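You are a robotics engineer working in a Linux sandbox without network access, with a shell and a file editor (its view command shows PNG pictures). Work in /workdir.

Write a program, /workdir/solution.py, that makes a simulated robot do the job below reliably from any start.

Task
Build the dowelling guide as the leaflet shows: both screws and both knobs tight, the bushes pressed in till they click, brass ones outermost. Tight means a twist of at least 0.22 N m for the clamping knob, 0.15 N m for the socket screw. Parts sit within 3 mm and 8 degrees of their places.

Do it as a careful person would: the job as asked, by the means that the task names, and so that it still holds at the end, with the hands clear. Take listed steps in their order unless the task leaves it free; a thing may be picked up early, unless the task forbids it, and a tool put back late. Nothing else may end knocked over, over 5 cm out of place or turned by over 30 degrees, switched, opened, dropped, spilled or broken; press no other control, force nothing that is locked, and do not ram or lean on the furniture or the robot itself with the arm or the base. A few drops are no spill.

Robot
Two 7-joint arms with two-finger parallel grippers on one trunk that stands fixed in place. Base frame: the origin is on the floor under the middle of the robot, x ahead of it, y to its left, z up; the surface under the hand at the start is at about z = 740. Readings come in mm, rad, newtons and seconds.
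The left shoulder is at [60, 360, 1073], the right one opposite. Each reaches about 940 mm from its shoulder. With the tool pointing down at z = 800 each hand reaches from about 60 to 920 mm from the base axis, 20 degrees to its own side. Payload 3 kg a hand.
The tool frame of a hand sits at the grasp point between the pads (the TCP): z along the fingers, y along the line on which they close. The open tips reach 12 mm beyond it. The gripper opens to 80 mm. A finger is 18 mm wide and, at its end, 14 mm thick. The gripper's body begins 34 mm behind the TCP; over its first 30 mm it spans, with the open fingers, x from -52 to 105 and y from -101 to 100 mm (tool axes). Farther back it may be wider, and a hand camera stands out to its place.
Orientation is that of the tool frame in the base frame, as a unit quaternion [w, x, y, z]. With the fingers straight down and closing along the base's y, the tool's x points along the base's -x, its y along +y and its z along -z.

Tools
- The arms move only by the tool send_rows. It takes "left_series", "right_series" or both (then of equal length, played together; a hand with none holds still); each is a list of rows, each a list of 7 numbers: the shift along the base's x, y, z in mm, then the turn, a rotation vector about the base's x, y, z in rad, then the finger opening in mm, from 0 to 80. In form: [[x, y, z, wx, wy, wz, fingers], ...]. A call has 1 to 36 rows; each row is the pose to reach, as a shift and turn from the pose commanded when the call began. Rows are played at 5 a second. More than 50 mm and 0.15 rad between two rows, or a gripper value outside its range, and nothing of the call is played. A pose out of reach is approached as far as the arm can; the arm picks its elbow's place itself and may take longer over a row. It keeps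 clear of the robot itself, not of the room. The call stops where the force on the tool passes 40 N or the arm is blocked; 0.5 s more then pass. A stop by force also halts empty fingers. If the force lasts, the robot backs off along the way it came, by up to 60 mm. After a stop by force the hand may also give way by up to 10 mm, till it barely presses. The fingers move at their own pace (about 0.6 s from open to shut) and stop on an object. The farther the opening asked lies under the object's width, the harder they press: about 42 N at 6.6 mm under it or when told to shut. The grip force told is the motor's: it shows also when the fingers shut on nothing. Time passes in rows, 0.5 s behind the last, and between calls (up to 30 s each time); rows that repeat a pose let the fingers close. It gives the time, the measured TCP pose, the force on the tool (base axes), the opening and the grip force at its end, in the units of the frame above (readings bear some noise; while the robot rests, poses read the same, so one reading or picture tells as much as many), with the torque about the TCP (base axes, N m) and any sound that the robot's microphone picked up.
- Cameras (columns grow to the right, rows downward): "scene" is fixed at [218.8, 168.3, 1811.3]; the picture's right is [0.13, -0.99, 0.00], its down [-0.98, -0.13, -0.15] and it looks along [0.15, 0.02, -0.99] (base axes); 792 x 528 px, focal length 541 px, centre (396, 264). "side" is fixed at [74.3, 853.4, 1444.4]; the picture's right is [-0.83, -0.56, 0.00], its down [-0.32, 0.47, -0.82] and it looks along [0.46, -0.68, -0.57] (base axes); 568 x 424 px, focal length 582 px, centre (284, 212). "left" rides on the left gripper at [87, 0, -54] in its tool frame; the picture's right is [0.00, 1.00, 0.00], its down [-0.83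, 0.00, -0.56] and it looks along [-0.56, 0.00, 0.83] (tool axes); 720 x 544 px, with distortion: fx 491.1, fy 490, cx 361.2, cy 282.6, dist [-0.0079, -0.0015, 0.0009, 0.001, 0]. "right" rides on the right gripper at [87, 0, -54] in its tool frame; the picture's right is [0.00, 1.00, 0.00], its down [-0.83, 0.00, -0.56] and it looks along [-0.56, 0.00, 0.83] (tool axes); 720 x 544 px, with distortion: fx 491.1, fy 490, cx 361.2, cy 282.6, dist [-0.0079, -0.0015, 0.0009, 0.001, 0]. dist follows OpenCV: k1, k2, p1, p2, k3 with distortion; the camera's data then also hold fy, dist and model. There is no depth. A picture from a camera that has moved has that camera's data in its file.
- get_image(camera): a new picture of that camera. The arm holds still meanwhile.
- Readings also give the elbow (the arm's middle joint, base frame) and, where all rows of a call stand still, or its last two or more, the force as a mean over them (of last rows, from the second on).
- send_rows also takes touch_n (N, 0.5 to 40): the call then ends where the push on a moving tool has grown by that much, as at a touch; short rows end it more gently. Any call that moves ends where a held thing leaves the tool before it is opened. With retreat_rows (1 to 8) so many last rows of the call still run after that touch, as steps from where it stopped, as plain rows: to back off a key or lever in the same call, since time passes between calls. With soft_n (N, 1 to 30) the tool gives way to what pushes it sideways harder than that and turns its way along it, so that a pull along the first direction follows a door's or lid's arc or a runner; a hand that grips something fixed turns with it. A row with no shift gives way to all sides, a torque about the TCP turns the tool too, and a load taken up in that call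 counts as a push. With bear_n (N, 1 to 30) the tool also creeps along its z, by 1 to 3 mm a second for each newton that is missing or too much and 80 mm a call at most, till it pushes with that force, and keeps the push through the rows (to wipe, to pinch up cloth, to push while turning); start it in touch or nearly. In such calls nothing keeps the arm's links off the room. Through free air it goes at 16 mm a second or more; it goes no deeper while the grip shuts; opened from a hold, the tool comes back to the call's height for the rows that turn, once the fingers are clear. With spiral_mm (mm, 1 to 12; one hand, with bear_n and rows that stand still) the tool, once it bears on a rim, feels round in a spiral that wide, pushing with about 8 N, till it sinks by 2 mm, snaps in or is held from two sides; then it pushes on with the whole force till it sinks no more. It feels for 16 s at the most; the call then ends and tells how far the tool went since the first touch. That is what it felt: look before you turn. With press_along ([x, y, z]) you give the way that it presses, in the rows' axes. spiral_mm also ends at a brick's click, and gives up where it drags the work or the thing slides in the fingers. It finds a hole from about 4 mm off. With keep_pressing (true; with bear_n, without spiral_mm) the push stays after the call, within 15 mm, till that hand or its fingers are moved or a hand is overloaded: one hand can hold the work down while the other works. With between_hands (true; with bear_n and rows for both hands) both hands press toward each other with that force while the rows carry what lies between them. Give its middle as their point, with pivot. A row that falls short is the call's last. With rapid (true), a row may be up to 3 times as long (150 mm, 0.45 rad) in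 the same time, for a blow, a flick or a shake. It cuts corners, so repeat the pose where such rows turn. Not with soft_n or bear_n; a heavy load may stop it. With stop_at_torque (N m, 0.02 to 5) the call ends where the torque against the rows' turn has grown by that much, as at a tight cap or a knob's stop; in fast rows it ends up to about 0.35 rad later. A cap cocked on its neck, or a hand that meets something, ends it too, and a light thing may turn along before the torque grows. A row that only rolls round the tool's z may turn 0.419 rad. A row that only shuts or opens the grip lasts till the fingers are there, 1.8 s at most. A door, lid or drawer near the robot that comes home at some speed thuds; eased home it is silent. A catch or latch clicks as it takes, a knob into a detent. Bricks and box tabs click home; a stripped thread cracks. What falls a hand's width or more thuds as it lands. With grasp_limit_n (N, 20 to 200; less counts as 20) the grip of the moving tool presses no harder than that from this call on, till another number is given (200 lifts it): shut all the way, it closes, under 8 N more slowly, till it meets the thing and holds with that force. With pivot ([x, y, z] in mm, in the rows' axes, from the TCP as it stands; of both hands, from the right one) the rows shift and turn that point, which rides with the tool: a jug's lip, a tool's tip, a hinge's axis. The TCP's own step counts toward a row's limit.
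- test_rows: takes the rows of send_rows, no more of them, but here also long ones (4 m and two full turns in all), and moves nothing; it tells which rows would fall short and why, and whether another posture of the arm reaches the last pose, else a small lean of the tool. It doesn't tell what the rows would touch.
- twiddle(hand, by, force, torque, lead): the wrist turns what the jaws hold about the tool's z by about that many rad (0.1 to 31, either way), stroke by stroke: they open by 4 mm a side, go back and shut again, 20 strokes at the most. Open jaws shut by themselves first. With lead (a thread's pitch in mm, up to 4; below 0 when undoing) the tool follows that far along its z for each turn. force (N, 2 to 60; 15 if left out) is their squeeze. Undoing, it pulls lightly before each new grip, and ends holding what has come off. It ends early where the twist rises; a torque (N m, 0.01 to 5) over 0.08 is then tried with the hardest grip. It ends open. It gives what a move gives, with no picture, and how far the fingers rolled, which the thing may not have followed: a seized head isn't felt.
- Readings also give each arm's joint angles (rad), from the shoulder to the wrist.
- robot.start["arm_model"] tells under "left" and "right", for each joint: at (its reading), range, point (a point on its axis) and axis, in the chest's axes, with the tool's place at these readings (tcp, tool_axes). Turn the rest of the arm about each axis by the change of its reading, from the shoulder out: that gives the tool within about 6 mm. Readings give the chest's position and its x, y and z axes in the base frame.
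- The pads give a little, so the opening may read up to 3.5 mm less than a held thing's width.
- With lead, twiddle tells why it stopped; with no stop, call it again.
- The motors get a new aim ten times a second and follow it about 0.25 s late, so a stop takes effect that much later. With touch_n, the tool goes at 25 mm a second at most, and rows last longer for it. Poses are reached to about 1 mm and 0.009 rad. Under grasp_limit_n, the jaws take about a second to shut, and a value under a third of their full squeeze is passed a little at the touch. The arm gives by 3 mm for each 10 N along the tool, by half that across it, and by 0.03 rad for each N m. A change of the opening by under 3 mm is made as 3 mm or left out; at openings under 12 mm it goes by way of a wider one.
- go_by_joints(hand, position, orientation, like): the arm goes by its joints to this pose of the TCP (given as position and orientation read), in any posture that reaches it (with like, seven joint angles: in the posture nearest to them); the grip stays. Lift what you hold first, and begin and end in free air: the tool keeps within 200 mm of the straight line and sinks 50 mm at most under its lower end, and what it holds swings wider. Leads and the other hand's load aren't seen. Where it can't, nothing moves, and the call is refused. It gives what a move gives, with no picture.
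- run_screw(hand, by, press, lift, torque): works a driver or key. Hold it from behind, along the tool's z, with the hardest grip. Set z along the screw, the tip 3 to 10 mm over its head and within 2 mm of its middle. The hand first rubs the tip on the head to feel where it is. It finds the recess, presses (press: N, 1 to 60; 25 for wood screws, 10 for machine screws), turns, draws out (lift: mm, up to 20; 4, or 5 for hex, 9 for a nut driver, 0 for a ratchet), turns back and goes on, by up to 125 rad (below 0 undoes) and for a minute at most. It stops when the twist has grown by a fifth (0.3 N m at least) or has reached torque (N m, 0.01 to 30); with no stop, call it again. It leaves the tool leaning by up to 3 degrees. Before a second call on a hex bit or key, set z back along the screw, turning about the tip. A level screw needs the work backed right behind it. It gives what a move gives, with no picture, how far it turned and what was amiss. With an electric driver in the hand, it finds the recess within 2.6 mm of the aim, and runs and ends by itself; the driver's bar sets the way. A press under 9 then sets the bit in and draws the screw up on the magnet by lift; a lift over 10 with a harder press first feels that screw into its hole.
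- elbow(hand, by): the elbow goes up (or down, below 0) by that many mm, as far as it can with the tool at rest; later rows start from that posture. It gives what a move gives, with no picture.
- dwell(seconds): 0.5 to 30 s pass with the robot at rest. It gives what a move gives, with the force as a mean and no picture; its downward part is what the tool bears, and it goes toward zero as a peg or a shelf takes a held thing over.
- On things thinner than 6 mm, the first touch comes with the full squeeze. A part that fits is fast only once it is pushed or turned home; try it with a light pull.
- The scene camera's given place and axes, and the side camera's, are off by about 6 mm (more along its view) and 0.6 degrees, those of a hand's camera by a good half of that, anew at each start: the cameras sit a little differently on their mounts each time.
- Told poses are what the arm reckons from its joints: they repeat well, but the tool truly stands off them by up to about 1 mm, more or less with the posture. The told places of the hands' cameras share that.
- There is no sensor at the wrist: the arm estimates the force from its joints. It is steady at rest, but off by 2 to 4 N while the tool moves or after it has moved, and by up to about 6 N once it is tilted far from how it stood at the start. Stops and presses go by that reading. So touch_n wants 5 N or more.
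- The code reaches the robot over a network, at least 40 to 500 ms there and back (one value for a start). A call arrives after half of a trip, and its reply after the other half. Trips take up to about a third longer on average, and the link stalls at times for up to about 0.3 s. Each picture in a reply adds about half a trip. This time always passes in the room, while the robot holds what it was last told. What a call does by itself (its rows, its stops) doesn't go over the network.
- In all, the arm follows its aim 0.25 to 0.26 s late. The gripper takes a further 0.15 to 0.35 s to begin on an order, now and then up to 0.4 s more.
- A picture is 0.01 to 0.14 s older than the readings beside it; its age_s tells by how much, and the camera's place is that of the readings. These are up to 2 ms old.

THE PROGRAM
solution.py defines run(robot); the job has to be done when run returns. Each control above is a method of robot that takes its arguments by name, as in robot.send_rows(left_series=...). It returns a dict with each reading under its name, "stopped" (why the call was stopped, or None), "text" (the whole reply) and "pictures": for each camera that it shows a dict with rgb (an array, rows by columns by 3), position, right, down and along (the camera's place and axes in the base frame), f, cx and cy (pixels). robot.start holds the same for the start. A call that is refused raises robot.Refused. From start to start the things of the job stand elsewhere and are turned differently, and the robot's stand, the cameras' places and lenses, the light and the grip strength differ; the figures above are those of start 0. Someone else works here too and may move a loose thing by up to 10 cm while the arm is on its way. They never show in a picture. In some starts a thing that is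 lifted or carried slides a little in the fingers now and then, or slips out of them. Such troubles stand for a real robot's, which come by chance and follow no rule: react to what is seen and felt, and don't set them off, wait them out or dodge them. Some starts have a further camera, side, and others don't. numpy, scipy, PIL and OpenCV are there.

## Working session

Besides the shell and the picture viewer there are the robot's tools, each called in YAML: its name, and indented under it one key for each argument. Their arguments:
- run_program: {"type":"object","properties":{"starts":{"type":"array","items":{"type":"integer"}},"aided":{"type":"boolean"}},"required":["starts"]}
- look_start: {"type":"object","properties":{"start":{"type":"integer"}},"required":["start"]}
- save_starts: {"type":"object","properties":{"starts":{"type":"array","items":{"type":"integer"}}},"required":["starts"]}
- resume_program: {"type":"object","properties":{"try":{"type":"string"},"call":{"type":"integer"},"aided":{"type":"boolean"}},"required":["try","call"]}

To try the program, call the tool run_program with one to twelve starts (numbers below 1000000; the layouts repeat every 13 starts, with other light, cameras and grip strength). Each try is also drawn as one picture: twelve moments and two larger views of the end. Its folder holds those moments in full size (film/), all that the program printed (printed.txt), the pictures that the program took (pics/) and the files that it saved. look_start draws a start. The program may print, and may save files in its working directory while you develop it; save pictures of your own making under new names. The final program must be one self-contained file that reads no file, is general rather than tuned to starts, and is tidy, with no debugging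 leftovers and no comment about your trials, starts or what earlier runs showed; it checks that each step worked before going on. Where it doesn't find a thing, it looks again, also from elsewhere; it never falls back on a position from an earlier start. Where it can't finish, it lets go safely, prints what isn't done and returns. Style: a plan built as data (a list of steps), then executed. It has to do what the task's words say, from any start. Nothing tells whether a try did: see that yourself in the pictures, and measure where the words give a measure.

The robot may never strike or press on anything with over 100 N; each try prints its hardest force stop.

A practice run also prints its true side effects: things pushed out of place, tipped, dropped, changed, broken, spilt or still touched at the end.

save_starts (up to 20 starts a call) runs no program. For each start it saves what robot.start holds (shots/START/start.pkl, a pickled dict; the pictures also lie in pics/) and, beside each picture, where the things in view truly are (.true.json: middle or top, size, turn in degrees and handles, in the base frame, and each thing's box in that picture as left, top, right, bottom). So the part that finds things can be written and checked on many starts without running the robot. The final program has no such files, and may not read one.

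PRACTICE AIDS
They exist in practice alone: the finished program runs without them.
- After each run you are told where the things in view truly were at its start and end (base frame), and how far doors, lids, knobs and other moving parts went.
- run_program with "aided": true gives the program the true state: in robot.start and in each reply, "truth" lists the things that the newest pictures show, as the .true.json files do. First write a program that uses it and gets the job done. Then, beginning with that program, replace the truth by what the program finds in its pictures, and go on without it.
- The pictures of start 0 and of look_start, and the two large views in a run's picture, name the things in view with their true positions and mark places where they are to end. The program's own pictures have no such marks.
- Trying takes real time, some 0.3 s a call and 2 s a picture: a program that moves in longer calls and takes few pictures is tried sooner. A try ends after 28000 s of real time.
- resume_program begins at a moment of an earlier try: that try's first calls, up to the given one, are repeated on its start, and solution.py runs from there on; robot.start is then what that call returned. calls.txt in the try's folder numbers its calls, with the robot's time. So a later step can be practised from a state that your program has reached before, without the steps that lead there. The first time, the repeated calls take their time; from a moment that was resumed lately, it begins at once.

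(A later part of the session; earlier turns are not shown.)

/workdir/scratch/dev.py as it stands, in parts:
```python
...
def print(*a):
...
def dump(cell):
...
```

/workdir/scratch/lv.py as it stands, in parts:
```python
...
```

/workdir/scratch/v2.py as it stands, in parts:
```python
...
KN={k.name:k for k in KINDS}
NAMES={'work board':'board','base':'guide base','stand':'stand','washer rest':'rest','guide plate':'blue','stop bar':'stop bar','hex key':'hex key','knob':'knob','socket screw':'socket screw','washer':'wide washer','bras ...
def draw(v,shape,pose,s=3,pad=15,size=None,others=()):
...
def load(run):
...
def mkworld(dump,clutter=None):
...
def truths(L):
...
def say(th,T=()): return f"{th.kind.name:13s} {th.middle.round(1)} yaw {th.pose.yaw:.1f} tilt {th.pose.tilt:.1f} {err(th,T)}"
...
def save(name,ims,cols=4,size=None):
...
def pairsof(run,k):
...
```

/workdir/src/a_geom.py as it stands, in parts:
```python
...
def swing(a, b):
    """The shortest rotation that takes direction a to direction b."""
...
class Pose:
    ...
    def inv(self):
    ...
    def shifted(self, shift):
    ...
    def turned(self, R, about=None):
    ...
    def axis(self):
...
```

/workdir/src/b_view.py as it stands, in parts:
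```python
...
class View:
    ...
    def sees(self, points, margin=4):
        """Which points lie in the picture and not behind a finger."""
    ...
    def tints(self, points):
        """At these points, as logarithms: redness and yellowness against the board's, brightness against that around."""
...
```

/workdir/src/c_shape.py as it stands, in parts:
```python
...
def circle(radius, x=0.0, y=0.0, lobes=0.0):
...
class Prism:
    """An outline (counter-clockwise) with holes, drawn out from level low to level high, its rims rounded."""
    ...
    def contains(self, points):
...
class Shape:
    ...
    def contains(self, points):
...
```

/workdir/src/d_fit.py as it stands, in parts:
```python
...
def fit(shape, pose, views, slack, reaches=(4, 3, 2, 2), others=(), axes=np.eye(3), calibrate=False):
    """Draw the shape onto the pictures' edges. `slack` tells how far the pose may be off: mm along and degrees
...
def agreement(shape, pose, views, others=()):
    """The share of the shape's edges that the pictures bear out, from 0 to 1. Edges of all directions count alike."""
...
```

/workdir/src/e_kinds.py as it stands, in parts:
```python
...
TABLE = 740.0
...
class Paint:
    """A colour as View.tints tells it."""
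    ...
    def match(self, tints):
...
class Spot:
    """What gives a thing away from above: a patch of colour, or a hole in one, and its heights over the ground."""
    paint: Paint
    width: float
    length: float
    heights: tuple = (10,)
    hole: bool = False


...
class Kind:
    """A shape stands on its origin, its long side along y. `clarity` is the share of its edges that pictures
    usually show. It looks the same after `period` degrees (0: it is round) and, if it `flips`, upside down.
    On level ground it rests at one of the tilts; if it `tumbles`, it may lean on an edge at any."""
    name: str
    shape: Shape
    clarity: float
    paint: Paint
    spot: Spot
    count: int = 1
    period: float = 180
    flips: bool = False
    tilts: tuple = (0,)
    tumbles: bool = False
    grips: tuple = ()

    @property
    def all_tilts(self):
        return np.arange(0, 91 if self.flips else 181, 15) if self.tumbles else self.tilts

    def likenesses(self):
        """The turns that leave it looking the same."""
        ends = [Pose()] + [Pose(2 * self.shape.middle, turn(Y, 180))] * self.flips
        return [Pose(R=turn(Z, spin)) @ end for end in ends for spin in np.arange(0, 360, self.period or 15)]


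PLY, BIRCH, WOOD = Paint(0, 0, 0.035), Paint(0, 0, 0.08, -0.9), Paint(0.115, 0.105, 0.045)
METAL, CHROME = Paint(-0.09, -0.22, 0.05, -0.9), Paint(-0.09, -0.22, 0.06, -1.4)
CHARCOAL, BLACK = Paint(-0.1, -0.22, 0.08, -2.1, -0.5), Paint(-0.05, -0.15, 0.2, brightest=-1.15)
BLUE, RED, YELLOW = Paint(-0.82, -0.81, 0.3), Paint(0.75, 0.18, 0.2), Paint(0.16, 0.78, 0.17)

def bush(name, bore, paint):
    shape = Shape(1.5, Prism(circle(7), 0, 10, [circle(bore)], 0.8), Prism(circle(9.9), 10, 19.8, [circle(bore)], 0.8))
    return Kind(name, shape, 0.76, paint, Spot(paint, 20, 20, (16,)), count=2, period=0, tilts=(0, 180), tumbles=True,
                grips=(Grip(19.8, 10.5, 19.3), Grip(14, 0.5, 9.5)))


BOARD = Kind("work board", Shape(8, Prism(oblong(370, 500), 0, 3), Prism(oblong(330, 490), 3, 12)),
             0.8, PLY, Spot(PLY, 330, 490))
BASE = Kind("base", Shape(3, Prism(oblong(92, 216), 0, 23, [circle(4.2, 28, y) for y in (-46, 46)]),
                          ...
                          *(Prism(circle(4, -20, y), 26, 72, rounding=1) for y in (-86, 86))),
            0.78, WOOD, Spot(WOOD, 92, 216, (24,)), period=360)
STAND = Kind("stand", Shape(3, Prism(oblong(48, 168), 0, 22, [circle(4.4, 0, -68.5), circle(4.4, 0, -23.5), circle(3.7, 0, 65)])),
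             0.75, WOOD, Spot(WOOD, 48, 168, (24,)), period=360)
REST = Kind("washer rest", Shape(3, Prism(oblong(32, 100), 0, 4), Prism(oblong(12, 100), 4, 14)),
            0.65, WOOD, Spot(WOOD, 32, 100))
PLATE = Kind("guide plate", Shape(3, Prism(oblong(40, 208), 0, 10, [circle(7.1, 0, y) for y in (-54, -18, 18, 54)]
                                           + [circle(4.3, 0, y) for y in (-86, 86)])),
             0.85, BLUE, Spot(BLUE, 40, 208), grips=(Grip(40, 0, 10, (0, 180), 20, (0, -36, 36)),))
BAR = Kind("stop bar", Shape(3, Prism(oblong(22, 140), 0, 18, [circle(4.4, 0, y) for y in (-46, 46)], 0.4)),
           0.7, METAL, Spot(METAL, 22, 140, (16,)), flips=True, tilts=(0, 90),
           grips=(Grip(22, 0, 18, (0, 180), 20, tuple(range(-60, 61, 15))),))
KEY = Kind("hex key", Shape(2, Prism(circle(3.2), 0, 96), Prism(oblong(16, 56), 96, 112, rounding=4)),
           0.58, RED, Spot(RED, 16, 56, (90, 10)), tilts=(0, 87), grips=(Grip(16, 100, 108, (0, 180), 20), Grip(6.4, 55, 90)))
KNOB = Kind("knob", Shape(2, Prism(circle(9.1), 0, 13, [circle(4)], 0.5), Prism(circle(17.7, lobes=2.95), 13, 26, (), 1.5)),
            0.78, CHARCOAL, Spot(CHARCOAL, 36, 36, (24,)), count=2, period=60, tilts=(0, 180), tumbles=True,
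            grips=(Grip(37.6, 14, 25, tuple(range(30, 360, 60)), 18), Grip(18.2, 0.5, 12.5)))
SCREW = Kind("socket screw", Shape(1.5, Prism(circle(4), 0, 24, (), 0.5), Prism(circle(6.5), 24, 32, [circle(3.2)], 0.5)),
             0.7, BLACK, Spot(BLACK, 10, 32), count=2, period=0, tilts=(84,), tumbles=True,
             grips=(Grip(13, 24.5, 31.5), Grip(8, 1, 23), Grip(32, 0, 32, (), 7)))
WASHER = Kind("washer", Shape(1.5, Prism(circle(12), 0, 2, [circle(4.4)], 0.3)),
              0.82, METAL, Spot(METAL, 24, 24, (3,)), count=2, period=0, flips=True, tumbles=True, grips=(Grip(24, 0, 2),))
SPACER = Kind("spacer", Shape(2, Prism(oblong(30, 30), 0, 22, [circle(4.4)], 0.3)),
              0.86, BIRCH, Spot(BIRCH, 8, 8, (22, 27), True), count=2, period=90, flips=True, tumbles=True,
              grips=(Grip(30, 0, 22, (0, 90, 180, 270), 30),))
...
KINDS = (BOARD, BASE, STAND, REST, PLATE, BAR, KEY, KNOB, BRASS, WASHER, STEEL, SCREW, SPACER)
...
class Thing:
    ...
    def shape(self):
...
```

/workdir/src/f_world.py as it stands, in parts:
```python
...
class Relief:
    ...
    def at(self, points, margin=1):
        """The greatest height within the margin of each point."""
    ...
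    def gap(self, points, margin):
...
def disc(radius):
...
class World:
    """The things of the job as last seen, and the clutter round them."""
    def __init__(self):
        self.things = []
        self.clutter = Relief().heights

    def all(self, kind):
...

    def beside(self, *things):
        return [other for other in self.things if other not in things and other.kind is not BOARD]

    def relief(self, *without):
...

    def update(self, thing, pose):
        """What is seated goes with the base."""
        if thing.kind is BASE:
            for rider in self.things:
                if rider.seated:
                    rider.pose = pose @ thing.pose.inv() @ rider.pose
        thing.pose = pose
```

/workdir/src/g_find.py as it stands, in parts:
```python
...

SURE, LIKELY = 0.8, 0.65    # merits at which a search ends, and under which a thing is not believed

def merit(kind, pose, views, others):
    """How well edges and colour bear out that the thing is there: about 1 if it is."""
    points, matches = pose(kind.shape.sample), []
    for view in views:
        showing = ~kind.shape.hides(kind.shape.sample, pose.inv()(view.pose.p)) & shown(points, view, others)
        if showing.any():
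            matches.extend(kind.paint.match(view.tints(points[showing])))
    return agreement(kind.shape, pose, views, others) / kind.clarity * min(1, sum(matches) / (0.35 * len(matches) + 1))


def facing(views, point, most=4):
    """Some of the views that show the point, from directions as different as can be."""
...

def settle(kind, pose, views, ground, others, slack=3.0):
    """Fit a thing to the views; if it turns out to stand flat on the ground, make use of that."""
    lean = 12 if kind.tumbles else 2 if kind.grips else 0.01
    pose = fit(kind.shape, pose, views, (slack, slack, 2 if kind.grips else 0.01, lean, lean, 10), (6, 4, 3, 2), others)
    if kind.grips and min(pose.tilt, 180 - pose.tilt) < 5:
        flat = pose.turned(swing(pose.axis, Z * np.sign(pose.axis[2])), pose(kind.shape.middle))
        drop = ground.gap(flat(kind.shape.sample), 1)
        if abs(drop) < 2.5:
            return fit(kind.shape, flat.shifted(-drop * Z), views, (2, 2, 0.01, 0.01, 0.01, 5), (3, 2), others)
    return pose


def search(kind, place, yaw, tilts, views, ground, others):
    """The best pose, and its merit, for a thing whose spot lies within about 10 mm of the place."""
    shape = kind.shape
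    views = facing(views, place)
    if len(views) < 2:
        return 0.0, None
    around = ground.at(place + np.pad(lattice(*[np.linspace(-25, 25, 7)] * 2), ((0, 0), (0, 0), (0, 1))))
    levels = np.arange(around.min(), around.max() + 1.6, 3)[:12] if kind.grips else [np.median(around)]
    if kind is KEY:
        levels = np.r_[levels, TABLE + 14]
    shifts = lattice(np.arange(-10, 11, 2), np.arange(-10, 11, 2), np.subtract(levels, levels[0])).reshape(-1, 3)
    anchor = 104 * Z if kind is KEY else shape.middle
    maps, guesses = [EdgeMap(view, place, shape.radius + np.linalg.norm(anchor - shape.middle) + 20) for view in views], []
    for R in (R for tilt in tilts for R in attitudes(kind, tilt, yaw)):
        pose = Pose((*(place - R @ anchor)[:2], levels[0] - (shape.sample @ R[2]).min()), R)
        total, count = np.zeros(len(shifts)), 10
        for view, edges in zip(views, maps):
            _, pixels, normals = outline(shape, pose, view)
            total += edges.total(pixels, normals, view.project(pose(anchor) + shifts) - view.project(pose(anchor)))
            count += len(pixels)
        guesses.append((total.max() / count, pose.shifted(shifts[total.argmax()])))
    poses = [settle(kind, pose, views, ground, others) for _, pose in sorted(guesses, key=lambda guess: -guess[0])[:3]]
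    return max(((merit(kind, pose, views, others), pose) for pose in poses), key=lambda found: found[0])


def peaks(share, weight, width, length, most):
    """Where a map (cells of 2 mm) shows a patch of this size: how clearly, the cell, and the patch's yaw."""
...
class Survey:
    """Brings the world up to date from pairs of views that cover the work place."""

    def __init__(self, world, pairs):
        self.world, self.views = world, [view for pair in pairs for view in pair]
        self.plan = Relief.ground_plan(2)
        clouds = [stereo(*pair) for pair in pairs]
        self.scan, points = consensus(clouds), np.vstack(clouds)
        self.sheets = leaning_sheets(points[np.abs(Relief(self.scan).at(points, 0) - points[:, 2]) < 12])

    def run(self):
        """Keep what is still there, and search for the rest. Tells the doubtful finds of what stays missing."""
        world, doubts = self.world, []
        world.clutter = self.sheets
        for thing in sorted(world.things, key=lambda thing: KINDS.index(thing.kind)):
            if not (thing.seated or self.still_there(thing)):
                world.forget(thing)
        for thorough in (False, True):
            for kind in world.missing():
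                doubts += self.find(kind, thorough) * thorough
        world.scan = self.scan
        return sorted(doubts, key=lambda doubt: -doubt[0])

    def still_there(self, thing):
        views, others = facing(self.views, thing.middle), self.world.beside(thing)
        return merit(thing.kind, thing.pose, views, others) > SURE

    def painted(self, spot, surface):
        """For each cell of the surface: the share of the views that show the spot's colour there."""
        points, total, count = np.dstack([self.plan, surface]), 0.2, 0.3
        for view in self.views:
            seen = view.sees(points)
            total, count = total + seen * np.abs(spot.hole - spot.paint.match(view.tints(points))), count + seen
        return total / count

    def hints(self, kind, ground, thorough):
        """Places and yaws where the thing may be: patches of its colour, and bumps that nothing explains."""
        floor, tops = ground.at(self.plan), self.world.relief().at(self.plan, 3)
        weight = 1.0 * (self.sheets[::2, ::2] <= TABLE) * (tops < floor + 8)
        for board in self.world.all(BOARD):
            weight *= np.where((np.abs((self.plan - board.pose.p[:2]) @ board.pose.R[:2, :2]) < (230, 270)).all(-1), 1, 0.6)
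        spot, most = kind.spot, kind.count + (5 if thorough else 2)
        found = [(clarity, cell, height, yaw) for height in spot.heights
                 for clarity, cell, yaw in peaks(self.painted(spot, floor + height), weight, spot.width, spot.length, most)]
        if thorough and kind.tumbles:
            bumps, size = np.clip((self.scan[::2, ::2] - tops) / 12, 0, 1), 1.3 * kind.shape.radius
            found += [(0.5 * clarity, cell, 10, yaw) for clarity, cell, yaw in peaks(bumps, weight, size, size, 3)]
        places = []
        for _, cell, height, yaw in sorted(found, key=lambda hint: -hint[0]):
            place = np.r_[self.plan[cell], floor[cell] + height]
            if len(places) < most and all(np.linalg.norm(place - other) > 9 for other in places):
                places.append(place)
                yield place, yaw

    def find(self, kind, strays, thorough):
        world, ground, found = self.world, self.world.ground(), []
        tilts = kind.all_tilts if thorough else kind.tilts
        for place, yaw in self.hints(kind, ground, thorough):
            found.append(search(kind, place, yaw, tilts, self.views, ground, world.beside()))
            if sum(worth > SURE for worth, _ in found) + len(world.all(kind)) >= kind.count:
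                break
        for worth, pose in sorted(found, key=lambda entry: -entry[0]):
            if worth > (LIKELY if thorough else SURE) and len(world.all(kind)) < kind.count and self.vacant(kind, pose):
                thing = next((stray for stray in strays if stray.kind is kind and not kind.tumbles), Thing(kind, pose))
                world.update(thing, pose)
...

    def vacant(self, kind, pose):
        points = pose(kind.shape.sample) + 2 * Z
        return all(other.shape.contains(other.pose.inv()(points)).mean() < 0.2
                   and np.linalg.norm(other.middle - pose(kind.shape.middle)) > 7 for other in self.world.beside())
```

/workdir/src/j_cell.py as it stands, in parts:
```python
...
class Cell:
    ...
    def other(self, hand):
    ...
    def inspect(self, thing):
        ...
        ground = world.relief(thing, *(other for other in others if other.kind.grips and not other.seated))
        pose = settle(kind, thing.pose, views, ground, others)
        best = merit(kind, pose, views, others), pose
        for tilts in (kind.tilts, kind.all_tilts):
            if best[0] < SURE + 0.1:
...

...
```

```bash
cd /workdir; python3 - <<'E'
p='src/g_find.py'; s=open(p).read()
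a=s.index("    def run(self"); b=s.index("    def painted")
s=s[:a]+'''    def run(self):
        """Keep what is still there, and search for the rest. Tells the doubtful finds, likeliest first."""
        world = self.world
        world.clutter = self.sheets
        for thing in list(world.things):
            if not thing.seated and merit(thing.kind, thing.pose, facing(self.views, thing.middle), world.beside(thing)) < SURE:
                world.lose(thing)
        for kind in world.missing():
            self.find(kind, False)
        doubts = [doubt for kind in world.missing() for doubt in self.find(kind, True)]
        self.mark_clutter()
        return [Thing(kind, pose) for _, kind, pose in sorted(doubts, key=lambda doubt: -doubt[0])]

    def mark_clutter(self):
        self.world.clutter = self.sheets
        explained = cv2.dilate(self.world.relief().heights, disc(8))
        self.world.clutter = np.maximum(self.sheets, self.scan * (self.scan > explained + 9))

'''+s[b:]
a=s.index("    def find(self")
s=s[:a]+'''    def find(self, kind, thorough):
        """Add the things of a kind that are clearly seen. Tells the doubtful finds with their merits."""
        world, ground, doubts = self.world, self.world.ground(), []
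        for place, yaw in self.hints(kind, ground, thorough):
            worth, pose = search(kind, place, yaw, kind.all_tilts if thorough else kind.tilts, self.views, ground, world.beside())
            if worth > SURE and world.vacant(kind, pose):
                world.add(kind, pose)
            elif worth > DOUBTFUL:
                doubts.append((worth, kind, pose))
            if kind not in world.missing():
                return []
        return doubts
'''
s=s.replace("SURE, LIKELY = 0.8, 0.65    # merits at which a search ends, and under which a thing is not believed",
"SURE, LIKELY, DOUBTFUL = 0.8, 0.65, 0.3     # merits: to find a thing, to see a known one again, to look closer")
s=s.replace('''    return agreement(kind.shape, pose, views, others) / kind''','''    return agreement(kind.shape, pose, views, others) / kind''')
open(p,'w').write(s)

p='src/f_world.py'; s=open(p).read()
s=s.replace('''        self.things = []
        self.clutter''','''        self.things, self.lost = [], []
        self.clutter''')
s=s.replace('''    def beside(self''','''    def missing(self):
        return [kind for kind in KINDS if len(self.all(kind)) < kind.count]

    def beside(self''')
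s=s.replace('''    def update(self, thing''','''    def vacant(self, kind, pose):
        points = pose(kind.shape.sample) + 2 * Z
        return all(other.shape.contains(other.pose.inv()(points)).mean() < 0.2
                   and np.linalg.norm(other.middle - pose(kind.shape.middle)) > 7 for other in self.beside())

    def lose(self, thing):
        self.things.remove(thing)
        self.lost.append(thing)

    def add(self, kind, pose):
        thing = next((thing for thing in self.lost if thing.kind is kind), Thing(kind, pose))
        self.lost = [other for other in self.lost if other is not thing]
        self.update(thing, pose)
        self.things.append(thing)

    def update(self, thing''')
open(p,'w').write(s)
p='src/e_kinds.py'; s=open(p).read()
s=s.replace("Paint(-0.09, -0.22, 0.05, -0.9), Paint(-0.09, -0.22, 0.06, -1.4)","Paint(-0.07, -0.19, 0.05, -0.9), Paint(-0.07, -0.18, 0.055, -1.2)")
s=s.replace("Paint(-0.1, -0.22, 0.08, -2.1, -0.5), Paint(-0.05, -0.15, 0.2, brightest=-1.15)","Paint(-0.07, -0.19, 0.08, -1.9, -0.55), Paint(-0.01, -0.07, 0.14, brightest=-0.85)")
s=s.replace("Paint(0.75, 0.18, 0.2), Paint(0.16, 0.78, 0.17)","Paint(0.7, 0.18, 0.2), Paint(0.16, 0.7, 0.17)")
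s=s.replace("Prism(circle(4), 0, 24, (), 0.5)","Prism(circle(4), 0, 24, (), 2.1)")
open(p,'w').write(s)
E
cat > scratch/u6.py <<'E'
exec(open('/workdir/scratch/v2.py').read())
_s=search; NS_=[0]; LOG=[]
def search(kind,place,*a):
    t=time.process_time(); r=_s(kind,place,*a); LOG.append((kind.name,place,len(a[1]),r[0],time.process_time()-t)); return r
for arg in sys.argv[1:]:
    st,k=map(int,arg.split('.'))
    L,P=pairsof(f'021_start{st}',k); T=truths(L); w=World(); LOG.clear(); t=time.process_time()
    S=Survey(w,P); D=S.run()
    print(f'== {arg} cpu {time.process_time()-t:.1f} search {sum(l[4] for l in LOG):.1f} n {len(LOG)} missing',[k.name for k in w.missing()])
    print('   merits',' '.join(f'{th.kind.name[:5]}:{merit(th.kind,th.pose,facing(S.views,th.middle),w.beside(th)):.2f}' for th in w.things))
    for th in w.things:
        c=[t for t in T if NAMES[th.kind.name] in t['name']]
        if c and th.kind is not KEY:
            t=min(c,key=lambda t:np.linalg.norm(t['centre']-th.middle))
            if np.linalg.norm(t['centre']-th.middle)>1.6: print('   OFF',say(th,T))
    for th in D[:6]: print('   doubt',say(th,T),f'{merit(th.kind,th.pose,facing(S.views,th.middle),w.beside(th)):.2f}')
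    false=[(n,round(m,2)) for n,p,_,m,_ in LOG if m>0.55 and not any(th.kind.name==n and np.linalg.norm((th.middle-p)[:2])<25 for th in w.things) and KN[n].tumbles]
    if false: print('   false',false)
    pickle.dump([(t.kind.name,t.pose.p,t.pose.R,t.seated,[]) for t in w.things],open(f'scratch/w{arg}.pkl','wb')); np.save(f'scratch/c{arg}.npy',w.clutter.astype(np.float16))
E
(python3 scratch/u6.py 14.0 15.0 16.0 17.0 18.0 19.0 > scratch/a.txt 2>&1 &  python3 scratch/u6.py 20.0 21.0 22.0 23.0 24.0 25.0 > scratch/b.txt 2>&1; wait); cat scratch/a.txt scratch/b.txt
```

```text
== 14.0 cpu 35.4 search 17.5 n 33 missing []
   merits work :1.10 base:1.01 stand:1.12 washe:1.13 guide:1.10 stop :1.22 hex k:1.02 knob:1.07 knob:1.07 brass:1.10 brass:1.11 washe:1.00 washe:1.00 socke:1.02 space:1.01 space:1.06 steel:1.08 steel:0.98 socke:1.24
   false [('socket screw', np.float64(0.65)), ('socket screw', np.float64(0.77)), ('socket screw', 0.63), ('steel bush', 0.61), ('steel bush', 0.6), ('socket screw', 0.64), ('socket screw', 0.77), ('socket screw', 0.65)]
== 15.0 cpu 72.9 search 53.4 n 31 missing ['spacer']
   merits work :1.06 base:0.99 stand:1.10 washe:1.11 guide:1.09 stop :1.07 hex k:0.97 knob:1.01 brass:1.03 brass:1.11 washe:1.01 washe:0.96 steel:0.96 steel:0.94 socke:1.18 socke:1.13 space:1.04 knob:0.87
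   doubt spacer        [ 365.  -301.5  757.3] yaw 89.6 tilt 95.5 err[ 6.  -5.5  3.3] yaw 177.0 tilt 0 0.62
   doubt spacer        [ 359.4 -305.4  757. ] yaw 96.0 tilt 50.0 err[ 0.4 -9.4  3. ] yaw 177.0 tilt 0 0.56
   doubt spacer        [715.6  92.1 753.8] yaw -5.7 tilt 68.4 err[ -1.4 -36.9  -4.2] yaw -151.0 tilt 23 0.46
   doubt spacer        [ 539.2 -284.3  763.5] yaw 90.5 tilt 67.3 err[180.2  11.7   9.5] yaw 177.0 tilt 0 0.25
   doubt spacer        [709.9  86.5 769.2] yaw 63.4 tilt 62.3 err[ -7.1 -42.5  11.2] yaw -151.0 tilt 23 0.37
   doubt spacer        [721.4 135.5 757.1] yaw 79.6 tilt 70.3 err[ 4.4  6.5 -0.9] yaw -151.0 tilt 23 0.39
== 16.0 cpu 41.1 search 22.6 n 31 missing []
   merits work :1.05 base:0.95 stand:1.07 washe:1.12 guide:1.04 stop :1.11 hex k:1.00 knob:1.11 brass:1.10 brass:0.98 washe:1.03 washe:1.01 socke:1.19 socke:1.08 space:0.98 space:0.97 knob:0.94 steel:0.89 steel:0.97
   OFF steel bush    [267.  -59.4 750.7] yaw 154.0 tilt 8.5 err[ 2.  -1.4 -2.3] yaw 126.0 tilt 0
   false [('steel bush', 0.59), ('steel bush', 0.56), ('steel bush', 0.71)]
== 17.0 cpu 27.0 search 9.4 n 23 missing []
   merits work :1.06 base:1.02 stand:1.07 washe:1.16 guide:1.08 stop :1.16 hex k:0.98 knob:0.96 knob:1.03 brass:1.02 brass:0.99 washe:1.01 washe:0.99 steel:0.98 socke:1.04 socke:1.15 space:0.99 space:1.03 steel:0.99
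   false [('steel bush', 0.57), ('steel bush', 0.62)]
== 18.0 cpu 28.5 search 11.1 n 25 missing []
   merits work :1.00 base:0.90 stand:0.91 washe:0.99 guide:1.06 stop :1.09 hex k:0.92 knob:1.03 knob:0.95 brass:0.94 brass:0.95 washe:0.89 washe:0.95 steel:0.84 steel:0.84 socke:1.08 space:0.92 space:1.05 socke:0.90
   false [('socket screw', 0.57), ('socket screw', 0.65), ('socket screw', 0.58), ('socket screw', 0.67)]
== 19.0 cpu 23.2 search 7.3 n 19 missing []
   merits work :1.00 base:1.00 stand:1.11 washe:1.14 guide:1.11 stop :1.02 hex k:0.99 knob:1.02 knob:0.99 brass:1.12 brass:1.07 washe:1.03 washe:1.02 steel:0.96 steel:0.96 socke:1.14 socke:1.05 space:0.99 space:0.96
== 20.0 cpu 23.5 search 6.9 n 19 missing []
   merits work :1.13 base:0.95 stand:1.03 washe:1.04 guide:1.07 stop :1.07 hex k:0.96 knob:1.14 knob:1.04 brass:1.05 brass:1.06 washe:0.98 washe:0.94 steel:0.90 steel:0.99 socke:1.14 socke:1.09 space:0.96 space:1.06
== 21.0 cpu 38.6 search 20.0 n 26 missing []
   merits work :0.97 base:0.92 stand:0.99 washe:1.08 guide:1.00 stop :0.97 hex k:0.75 knob:1.00 knob:1.01 brass:1.11 brass:0.91 washe:0.98 washe:0.90 steel:0.88 socke:1.14 socke:1.14 space:0.82 steel:0.94 space:0.96
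   OFF brass bush    [427.7 123.3 759.4] yaw -1.5 tilt 2.3 err[-0.3  0.3 -2.6] yaw -27.0 tilt 0
   OFF socket screw  [ 451.8 -292.4  758.7] yaw -62.9 tilt 81.5 err[-0.2  0.6  1.7] yaw 98.0 tilt 82
   false [('steel bush', 0.55)]
== 22.0 cpu 25.1 search 7.5 n 19 missing []
   merits work :1.12 base:1.05 stand:1.06 washe:1.11 guide:1.08 stop :0.85 hex k:0.96 knob:1.08 knob:1.09 brass:1.07 brass:1.02 washe:1.01 washe:0.99 steel:0.94 steel:0.95 socke:1.10 socke:1.01 space:0.96 space:1.01
   OFF stop bar      [676.  -35.1 763.7] yaw -0.3 tilt 9.1 err[ 1.  -0.1  2.7] yaw -90.0 tilt 0
== 23.0 cpu 26.2 search 8.7 n 23 missing []
   merits work :1.16 base:1.02 stand:1.10 washe:1.17 guide:1.12 stop :1.19 hex k:0.98 knob:1.05 knob:0.94 brass:1.05 washe:1.05 washe:1.03 steel:1.01 steel:1.03 socke:1.10 socke:1.17 space:0.93 space:0.98 brass:1.07
== 24.0 cpu 24.1 search 7.4 n 22 missing []
   merits work :1.13 base:0.97 stand:1.09 washe:1.09 guide:1.08 stop :1.12 hex k:0.99 knob:0.99 knob:1.06 brass:1.12 washe:1.01 washe:1.01 steel:0.93 steel:0.96 socke:1.14 socke:1.08 space:0.98 space:1.00 brass:1.08
   OFF brass bush    [261.9 328.2 747.4] yaw 89.7 tilt 74.6 err[-0.1  1.2 -1.6] yaw 7.0 tilt 73
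== 25.0 cpu 71.7 search 53.0 n 37 missing ['spacer']
   merits work :1.14 base:0.92 stand:0.94 washe:1.09 guide:1.05 stop :1.00 hex k:0.95 knob:1.00 knob:1.08 brass:1.06 brass:1.08 washe:1.00 washe:0.99 steel:0.92 socke:1.22 socke:1.08 space:1.03 steel:1.01
   doubt spacer        [381.5  55.9 757.1] yaw 22.7 tilt 28.5 err[-2.5  6.9 -5.9] yaw 113.0 tilt 0 0.73
   doubt spacer        [ 692.9 -340.6  758.3] yaw -23.9 tilt 74.2 err[284.9 -61.6  -4.7] yaw -110.0 tilt 0 0.29
   doubt spacer        [ 536.8 -265.3  791. ] yaw 1.9 tilt 66.1 err[128.8  13.7  28. ] yaw -110.0 tilt 0 0.41
   doubt spacer        [369.8  45.3 760.3] yaw -148.3 tilt 78.9 err[-14.2  -3.7  -2.7] yaw 113.0 tilt 0 0.35
   doubt spacer        [369.8  45.3 760.3] yaw -148.3 tilt 78.9 err[-14.2  -3.7  -2.7] yaw 113.0 tilt 0 0.35
   doubt spacer        [ 521.3 -273.9  772.2] yaw 65.1 tilt 65.7 err[113.3   5.1   9.2] yaw -110.0 tilt 0 0.33
```

```bash
cd /workdir; cat > scratch/u7.py <<'E'
exec(open('/workdir/scratch/v2.py').read())
ims=[]
for arg,tr in (('15.0',(359,-296,754)),('25.0',(384,49,763))):
    st,k=map(int,arg.split('.'))
    L,P=pairsof(f'021_start{st}',k); T=truths(L); w=mkworld(pickle.load(open(f'scratch/w{arg}.pkl','rb')))
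    S=Survey(w,P); w.clutter=S.sheets; g=w.ground()
    print([p.round() for p,_ in S.hints(SPACER,g,False)]); print([p.round() for p,_ in S.hints(SPACER,g,True)])
    for off in ((0,0,0),(5,5,8),(-8,3,8)):
        m,p=search(SPACER,np.add(tr,off)*1.0,0,(0,),S.views,g,w.beside()); print(m,say(Thing(SPACER,p),T))
    ims+=[draw(v,SPACER.shape,p,size=300,pad=25) for v in facing(S.views,np.array(tr,float))]
save('o',ims)
E
python3 scratch/u7.py
```

```text
[array([ 362., -316.,  765.]), array([712., 102., 765.]), array([ 374., -316.,  774.]), array([ 526., -282.,  779.])]
[array([ 362., -316.,  765.]), array([712., 102., 765.]), array([ 374., -316.,  774.]), array([ 526., -282.,  779.]), array([710., 148., 765.]), array([698.,  88., 779.]), array([700., 150., 779.])]
1.1096417778589962 spacer        [ 359.1 -296.6  754. ] yaw 86.8 tilt 1.0 err[ 0.1 -0.6 -0. ] yaw 177.0 tilt 0
1.1096734430165072 spacer        [ 359.1 -296.6  753.9] yaw 86.8 tilt 1.0 err[ 0.1 -0.6 -0.1] yaw 177.0 tilt 0
1.1010723973966556 spacer        [ 359.3 -296.5  754.1] yaw 86.8 tilt 1.2 err[ 0.3 -0.5  0.1] yaw 177.0 tilt 0
[array([ 528., -284.,  774.]), array([362.,  50., 765.]), array([ 704., -352.,  762.]), array([374.,  68., 774.])]
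[array([ 528., -284.,  774.]), array([362.,  50., 765.]), array([ 704., -352.,  762.]), array([374.,  68., 774.]), array([364.,  64., 770.]), array([ 526., -262.,  779.]), array([364.,  40., 765.])]
1.0265465137633982 spacer        [384.4  49.6 763. ] yaw 22.7 tilt 0.0 err[0.4 0.6 0. ] yaw 113.0 tilt 0
1.0257494348978908 spacer        [384.4  49.6 763. ] yaw 22.7 tilt 0.0 err[0.4 0.6 0. ] yaw 113.0 tilt 0
1.0274309136791548 spacer        [384.4  49.6 763. ] yaw 22.7 tilt 0.0 err[0.4 0.6 0. ] yaw 113.0 tilt 0
```

View /workdir/scratch/o.png

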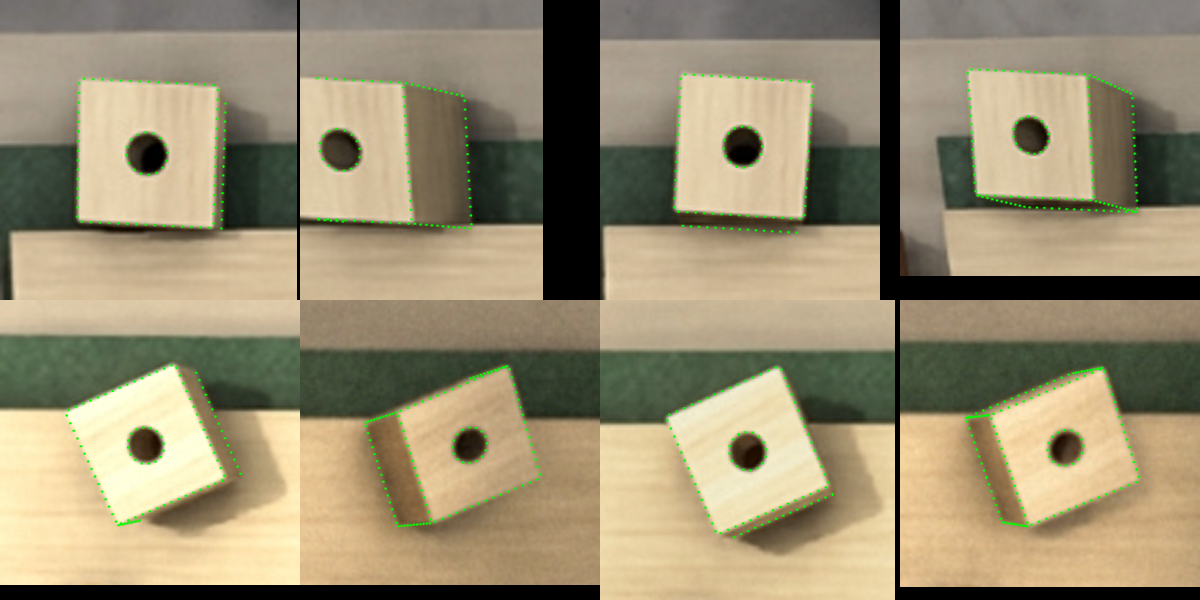

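```bash
cd /workdir; python3 - <<'E'
p='src/g_find.py'; s=open(p).read()
a=s.index("def settle("); b=s.index("def search(")
s=s[:a]+'''def likeliest(finds):
    return max(finds, key=lambda find: find[0], default=(0.0, None))


def settle(kind, pose, views, ground, others):
    """Fit a thing to the views, flat on the ground if that does about as well. Tells the merit and the pose."""
    lean = 12 if kind.tumbles else 2 if kind.grips else 0.01
    pose = fit(kind.shape, pose, views, (3, 3, 2 if kind.grips else 0.01, lean, lean, 10), (6, 4, 3, 2), others)
    worth = merit(kind, pose, views, others)
    if kind.grips and min(pose.tilt, 180 - pose.tilt) < 12 and worth > DOUBTFUL:
        flat = pose.turned(swing(pose.axis, Z * np.sign(pose.axis[2])), pose(kind.shape.middle))
        drop = ground.gap(flat(kind.shape.sample), 1)
        if abs(drop) < 5:
            flat = fit(kind.shape, flat.shifted(-drop * Z), views, (2, 2, 0.01, 0.01, 0.01, 5), (5, 3, 2), others)
            if (flat_worth := merit(kind, flat, views, others)) > worth - 0.07:
                return flat_worth + 0.02, flat
    return worth, pose


'''+s[b:]
s=s.replace('''    poses = [settle(kind, pose, views, ground, others) for _, pose in sorted(guesses, key=lambda guess: -guess[0])[:3]]
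    return max(((merit(kind, pose, views, others), pose) for pose in poses), key=lambda found: found[0])
''','''    return likeliest(settle(kind, pose, views, ground, others) for _, pose in sorted(guesses, key=lambda guess: -guess[0])[:3])
''')
a=s.index("    def painted("); b=s.index("    def find(self")
s=s[:a]+'''    def painted(self, paint, surface, where):
        """For these cells of the surface: the share of the views that show the colour there."""
        points, total, count = np.dstack([self.plan, surface])[where], np.zeros(where.sum()), np.full(where.sum(), 0.3)
        for view in self.views:
            seen = np.flatnonzero(view.sees(points))
            for part in np.array_split(seen, 1 + len(seen) // 30000) if len(seen) else ():
                total[part] += paint.match(view.tints(points[part]))
            count[seen] += 1
        share = np.zeros(where.shape)
        share[where] = total / count
        return share

    def hints(self, kind, ground, thorough):
        """Places and yaws where the thing may be: patches of its colour, and bumps that nothing explains."""
        floor, tops = ground.at(self.plan), self.world.relief().at(self.plan, 3)
        off = np.abs(self.plan - self.centre[:2])
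        near = (off < (340, 420)).all(-1) & (self.sheets[::2, ::2] <= TABLE + 10)
        weight = near * (tops < floor + 8) * np.where((off < (240, 280)).all(-1), 1, 0.6)
        spot, bumps = kind.spot, np.clip((self.scan[::2, ::2] - tops - 3) / 10, 0, 1)
        share = self.painted(kind.paint, floor + spot.height, near) * (bumps if spot.bump else 1)
        found = peaks(share, weight, spot.width, spot.length, kind.count + (4 if thorough else 2))
        if thorough and kind.tumbles:
            found[1:1] = peaks(bumps, weight, 1.3 * kind.shape.radius, 1.3 * kind.shape.radius, 2)
        return [(np.r_[self.plan[cell], floor[cell] + spot.height], yaw) for _, cell, yaw in found]

'''+s[b:]
s=s.replace('''    def __init__(self, world, pairs):
        self.world, self.views = world, [view for pair in pairs for view in pair]''','''    def __init__(self, world, centre, pairs):
        self.world, self.centre, self.views = world, centre, [view for pair in pairs for view in pair]''')
s=s.replace('''        for place, yaw in self.hints(kind, ground, thorough):
            worth''','''        for place, yaw in (hint for spot in kind.spots for hint in self.hints(kind, spot, ground, thorough)):
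            worth''')
s=s.replace("def hints(self, kind, ground, thorough)","def hints(self, kind, spot, ground, thorough)").replace("        spot, bumps = kind.spot, np.clip(","        bumps = np.clip(")
open(p,'w').write(s)
p='src/e_kinds.py'; s=open(p).read()
s=s.replace('''    """What gives a thing away from above: a patch of colour, or a hole in one, and its heights over the ground."""
    paint: Paint
    width: float
    length: float
    heights: tuple = (10,)
    hole: bool = False
''','''    """What gives a thing away from above: a patch of its colour at a height over the ground, maybe only as a bump."""
    width: float
    length: float
    height: float = 10
    bump: bool = False
''')
s=s.replace("    spot: Spot\n","    spots: list\n")
for a,b in (("Spot(paint, 20, 20, (16,))","[Spot(20, 20, 16)]"),("Spot(PLY, 330, 490)","[Spot(330, 490)]"),("Spot(WOOD, 92, 216, (24,))","[Spot(92, 216, 24)]"),
 ("Spot(WOOD, 48, 168, (24,))","[Spot(48, 168, 24)]"),("Spot(WOOD, 32, 100)","[Spot(32, 100)]"),("Spot(BLUE, 40, 208)","[Spot(40, 208)]"),("Spot(METAL, 22, 140, (16,))","[Spot(22, 140, 16)]"),
 ("Spot(RED, 16, 56, (90, 10))","[Spot(16, 56, 90), Spot(16, 56)]"),("Spot(CHARCOAL, 36, 36, (24,))","[Spot(36, 36, 24)]"),("Spot(BLACK, 10, 32)","[Spot(10, 32, 6)]"),
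 ("Spot(METAL, 24, 24, (3,))","[Spot(24, 24, 3)]"),("Spot(BIRCH, 8, 8, (22, 27), True)","[Spot(33, 33, 22, bump=True)]")):
    assert a in s,a; s=s.replace(a,b)
open(p,'w').write(s)
p='src/j_cell.py'; s=open(p).read()
s=s.replace('''        pose = settle(kind, thing.pose, views, ground, others)
        best = merit(kind, pose, views, others), pose
''','''        best = settle(kind, thing.pose, views, ground, others)
''')
open(p,'w').write(s)
E
sed -i "s/S=Survey(w,P); D/b=[t for t in T if 'blue' in t['name']] or [{'centre':(432,15,0)}]; S=Survey(w,np.add(b[0]['centre'],(58,0,0)),P); D/" scratch/u6.py
sed -i 's/^    print(.   merits.*$/    print("   low",[f"{th.kind.name}:{m:.2f}" for th in w.things if (m:=merit(th.kind,th.pose,facing(S.views,th.middle),w.beside(th)))<0.88])/; s/m>0.55/m>0.65/' scratch/u6.py
(python3 scratch/u6.py {14..25}.0 > scratch/a.txt 2>&1 &  python3 scratch/u6.py {14..25}.1 > scratch/b.txt 2>&1; wait); cat scratch/a.txt scratch/b.txt
```

```text
== 14.0 cpu 28.8 search 12.0 n 25 missing []
   low ['spacer:0.86']
== 15.0 cpu 33.6 search 16.6 n 22 missing []
   low ['knob:0.87']
== 16.0 cpu 37.0 search 20.1 n 27 missing []
   low []
   OFF spacer        [310.7 -50.6 761.7] yaw 4.8 tilt 0.8 err[ 0.7 -0.6 -1.3] yaw -85.0 tilt 0
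   OFF steel bush    [265.7 -59.2 750.5] yaw 51.8 tilt 3.1 err[ 0.7 -1.2 -2.5] yaw 126.0 tilt 0
== 17.0 cpu 24.8 search 10.1 n 23 missing []
   low []
== 18.0 cpu 28.9 search 13.9 n 31 missing []
   low ['steel bush:0.84', 'steel bush:0.85']
   false [('socket screw', 0.67)]
== 19.0 cpu 20.7 search 7.2 n 19 missing []
   low []
== 20.0 cpu 21.8 search 7.2 n 19 missing []
   low []
== 21.0 cpu 31.2 search 15.5 n 32 missing []
   low ['hex key:0.75']
   OFF brass bush    [427.7 123.3 759.4] yaw -1.5 tilt 2.3 err[-0.3  0.3 -2.6] yaw -27.0 tilt 0
   OFF spacer        [506.7  56.  761.1] yaw 14.4 tilt 0.3 err[-0.3  0.  -1.9] yaw 14.0 tilt 0
   OFF socket screw  [ 451.7 -292.4  758.8] yaw -103.1 tilt 81.4 err[-0.3  0.6  1.8] yaw 98.0 tilt 82
== 22.0 cpu 20.7 search 7.7 n 19 missing []
   low []
== 23.0 cpu 24.3 search 8.8 n 22 missing []
   low []
== 24.0 cpu 23.7 search 8.6 n 22 missing []
   low []
   OFF brass bush    [261.9 328.2 747.4] yaw 89.7 tilt 74.6 err[-0.1  1.2 -1.6] yaw 7.0 tilt 73
== 25.0 cpu 37.5 search 21.8 n 27 missing []
   low []
== 14.1 cpu 38.0 search 20.4 n 34 missing ['steel bush']
   low []
   OFF spacer        [ 318.9 -165.9  758.2] yaw -159.2 tilt 26.1 err[-0.1  0.1 -2.8] yaw 107.0 tilt 26
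   doubt steel bush    [283.6 142.9 749.9] yaw 178.7 tilt 180.0 err[ 0.6 -0.1 -0.1] yaw 68.0 tilt 180 1.08
   doubt steel bush    [600.4 252.6 761.5] yaw -119.9 tilt 31.5 err[287.4 -45.4   8.5] yaw -65.0 tilt 0 0.60
   doubt steel bush    [731.8  33.5 749.1] yaw 0.4 tilt 62.0 err[ 448.8 -109.5   -0.9] yaw 68.0 tilt 180 0.50
   doubt steel bush    [731.2 118.4 754.6] yaw 10.4 tilt 130.5 err[448.2 -24.6   4.6] yaw 68.0 tilt 180 0.50
   doubt steel bush    [708.8 -11.4 770.9] yaw 5.3 tilt 117.1 err[ 425.8 -154.4   20.9] yaw 68.0 tilt 180 0.43
   doubt steel bush    [728.  -44.8 754.2] yaw 14.7 tilt 67.8 err[ 445.  -187.8    4.2] yaw 68.0 tilt 180 0.39
== 15.1 cpu 30.7 search 14.0 n 23 missing []
   low []
   OFF spacer        [ 358.4 -296.5  751.4] yaw 86.7 tilt 0.5 err[-0.6 -0.5 -2.6] yaw 177.0 tilt 0
== 16.1 cpu 41.0 search 23.6 n 32 missing ['steel bush']
   low []
   doubt steel bush    [265.4 -58.6 761.9] yaw -76.7 tilt 180.0 err[ 0.4 -0.6  8.9] yaw 126.0 tilt 0 0.66
   doubt steel bush    [550.6 303.  760.2] yaw -120.8 tilt 27.1 err[311.6 293.   10.2] yaw 15.0 tilt 180 0.61
   doubt steel bush    [680.2  79.4 752.2] yaw -2.0 tilt 115.6 err[415.2 137.4  -0.8] yaw 126.0 tilt 0 0.46
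   doubt steel bush    [676.7 -27.4 760.4] yaw 0.5 tilt 111.2 err[411.7  30.6   7.4] yaw 126.0 tilt 0 0.39
   doubt steel bush    [ 657.2 -157.   770.9] yaw -0.1 tilt 60.9 err[392.2 -99.   17.9] yaw 126.0 tilt 0 0.43
   doubt steel bush    [680.6  34.3 752.1] yaw 14.3 tilt 121.8 err[415.6  92.3  -0.9] yaw 126.0 tilt 0 0.38
   false [('steel bush', 0.68)]
== 17.1 cpu 24.6 search 9.4 n 23 missing []
   low []
   OFF washer        [598.5 100.2 765.3] yaw 0.4 tilt 1.6 err[ 0.5  0.2 -1.7] yaw -90.0 tilt 0
== 18.1 cpu 28.1 search 13.3 n 30 missing ['socket screw']
   low ['washer:0.82', 'steel bush:0.87']
   doubt socket screw  [ 344.6 -191.4  755.5] yaw 17.8 tilt 143.8 err[-115.4  -21.4   -1.5] yaw -179.0 tilt 82 0.48
   doubt socket screw  [ 528.9 -191.1  754.3] yaw 177.9 tilt 111.1 err[ 68.9 -21.1  -2.7] yaw -179.0 tilt 82 0.42
   doubt socket screw  [ 576.5 -191.8  753.8] yaw 180.0 tilt 108.4 err[116.5 -21.8  -3.2] yaw -179.0 tilt 82 0.44
   doubt socket screw  [ 604.8 -191.6  754.4] yaw 174.3 tilt 109.5 err[144.8 -21.6  -2.6] yaw -179.0 tilt 82 0.44
   doubt socket screw  [ 539.6 -191.8  755.9] yaw 177.4 tilt 128.0 err[ 79.6 -21.8  -1.1] yaw -179.0 tilt 82 0.42
   doubt socket screw  [ 566.9 -191.6  758.5] yaw 178.6 tilt 124.5 err[106.9 -21.6   1.5] yaw -179.0 tilt 82 0.41
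== 19.1 cpu 22.3 search 7.5 n 20 missing []
   low []
   OFF knob          [315.2 183.9 754.5] yaw 21.4 tilt 4.8 err[ 0.2  0.9 -1.5] yaw 82.0 tilt 0
== 20.1 cpu 25.4 search 9.3 n 23 missing []
   low []
== 21.1 cpu 100.1 search 80.9 n 92 missing ['work board', 'base', 'stand', 'washer rest', 'washer', 'steel bush', 'socket screw', 'spacer']
   low ['brass bush:0.84', 'brass bush:0.87']
   OFF stop bar      [700.1 -83.8 759.2] yaw 174.3 tilt 2.1 err[ 0.1  0.2 -1.8] yaw -96.0 tilt 0
   OFF knob          [529.6 117.4 763.2] yaw 30.9 tilt 1.4 err[-0.4  0.4 -1.8] yaw -89.0 tilt 0
   OFF brass bush    [428.9 125.4 751.2] yaw -1.0 tilt 12.6 err[  0.9   2.4 -10.8] yaw -27.0 tilt 0
   OFF knob          [410.  -42.9 763.1] yaw -15.4 tilt 11.2 err[-1.   2.1 -1.9] yaw -76.0 tilt 0
   doubt steel bush    [853.9 313.8 768.2] yaw -5.1 tilt 117.9 err[198.9 376.8   6.2] yaw -103.0 tilt 0 0.71
   doubt washer        [650.1 112.  750.4] yaw -78.9 tilt 64.3 err[  2.1  12.  -16.6] yaw -90.0 tilt 0 0.69
   doubt washer        [744.7 320.2 753.2] yaw -0.1 tilt 59.9 err[ 96.7 220.2 -13.8] yaw -90.0 tilt 0 0.64
   doubt washer rest   [624.2 101.9 747. ] yaw -88.2 tilt 0.0 err[  4.2   1.9 -12. ] yaw 0.0 tilt 0 0.61
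   doubt work board    [539.7   3.9 746. ] yaw 0.0 tilt 0.0 err[-0.3 88.9 -1. ] yaw -90.0 tilt 0 0.60
   doubt socket screw  [ 551.3 -340.4  756.9] yaw 25.4 tilt 146.2 err[ 99.3 -47.4  -0.1] yaw 98.0 tilt 82 0.60
   false [('washer', 0.69), ('steel bush', 0.71)]
== 22.1 cpu 27.6 search 13.6 n 27 missing []
   low []
   OFF spacer        [ 409.5 -233.3  760.9] yaw 5.6 tilt 1.5 err[ 0.5  0.7 -2.1] yaw -174.0 tilt 0
   false [('socket screw', 0.65), ('socket screw', 0.66)]
== 23.1 cpu 23.7 search 9.9 n 22 missing []
   low []
== 24.1 cpu 23.9 search 9.4 n 22 missing []
   low []
   OFF brass bush    [261.7 328.  746.8] yaw 89.5 tilt 76.4 err[-0.3  1.  -2.2] yaw 7.0 tilt 73
== 25.1 cpu 26.4 search 11.7 n 26 missing []
   low []
   OFF spacer        [ 407.6 -277.8  761. ] yaw 69.6 tilt 6.2 err[-0.4  1.2 -2. ] yaw -110.0 tilt 0
```

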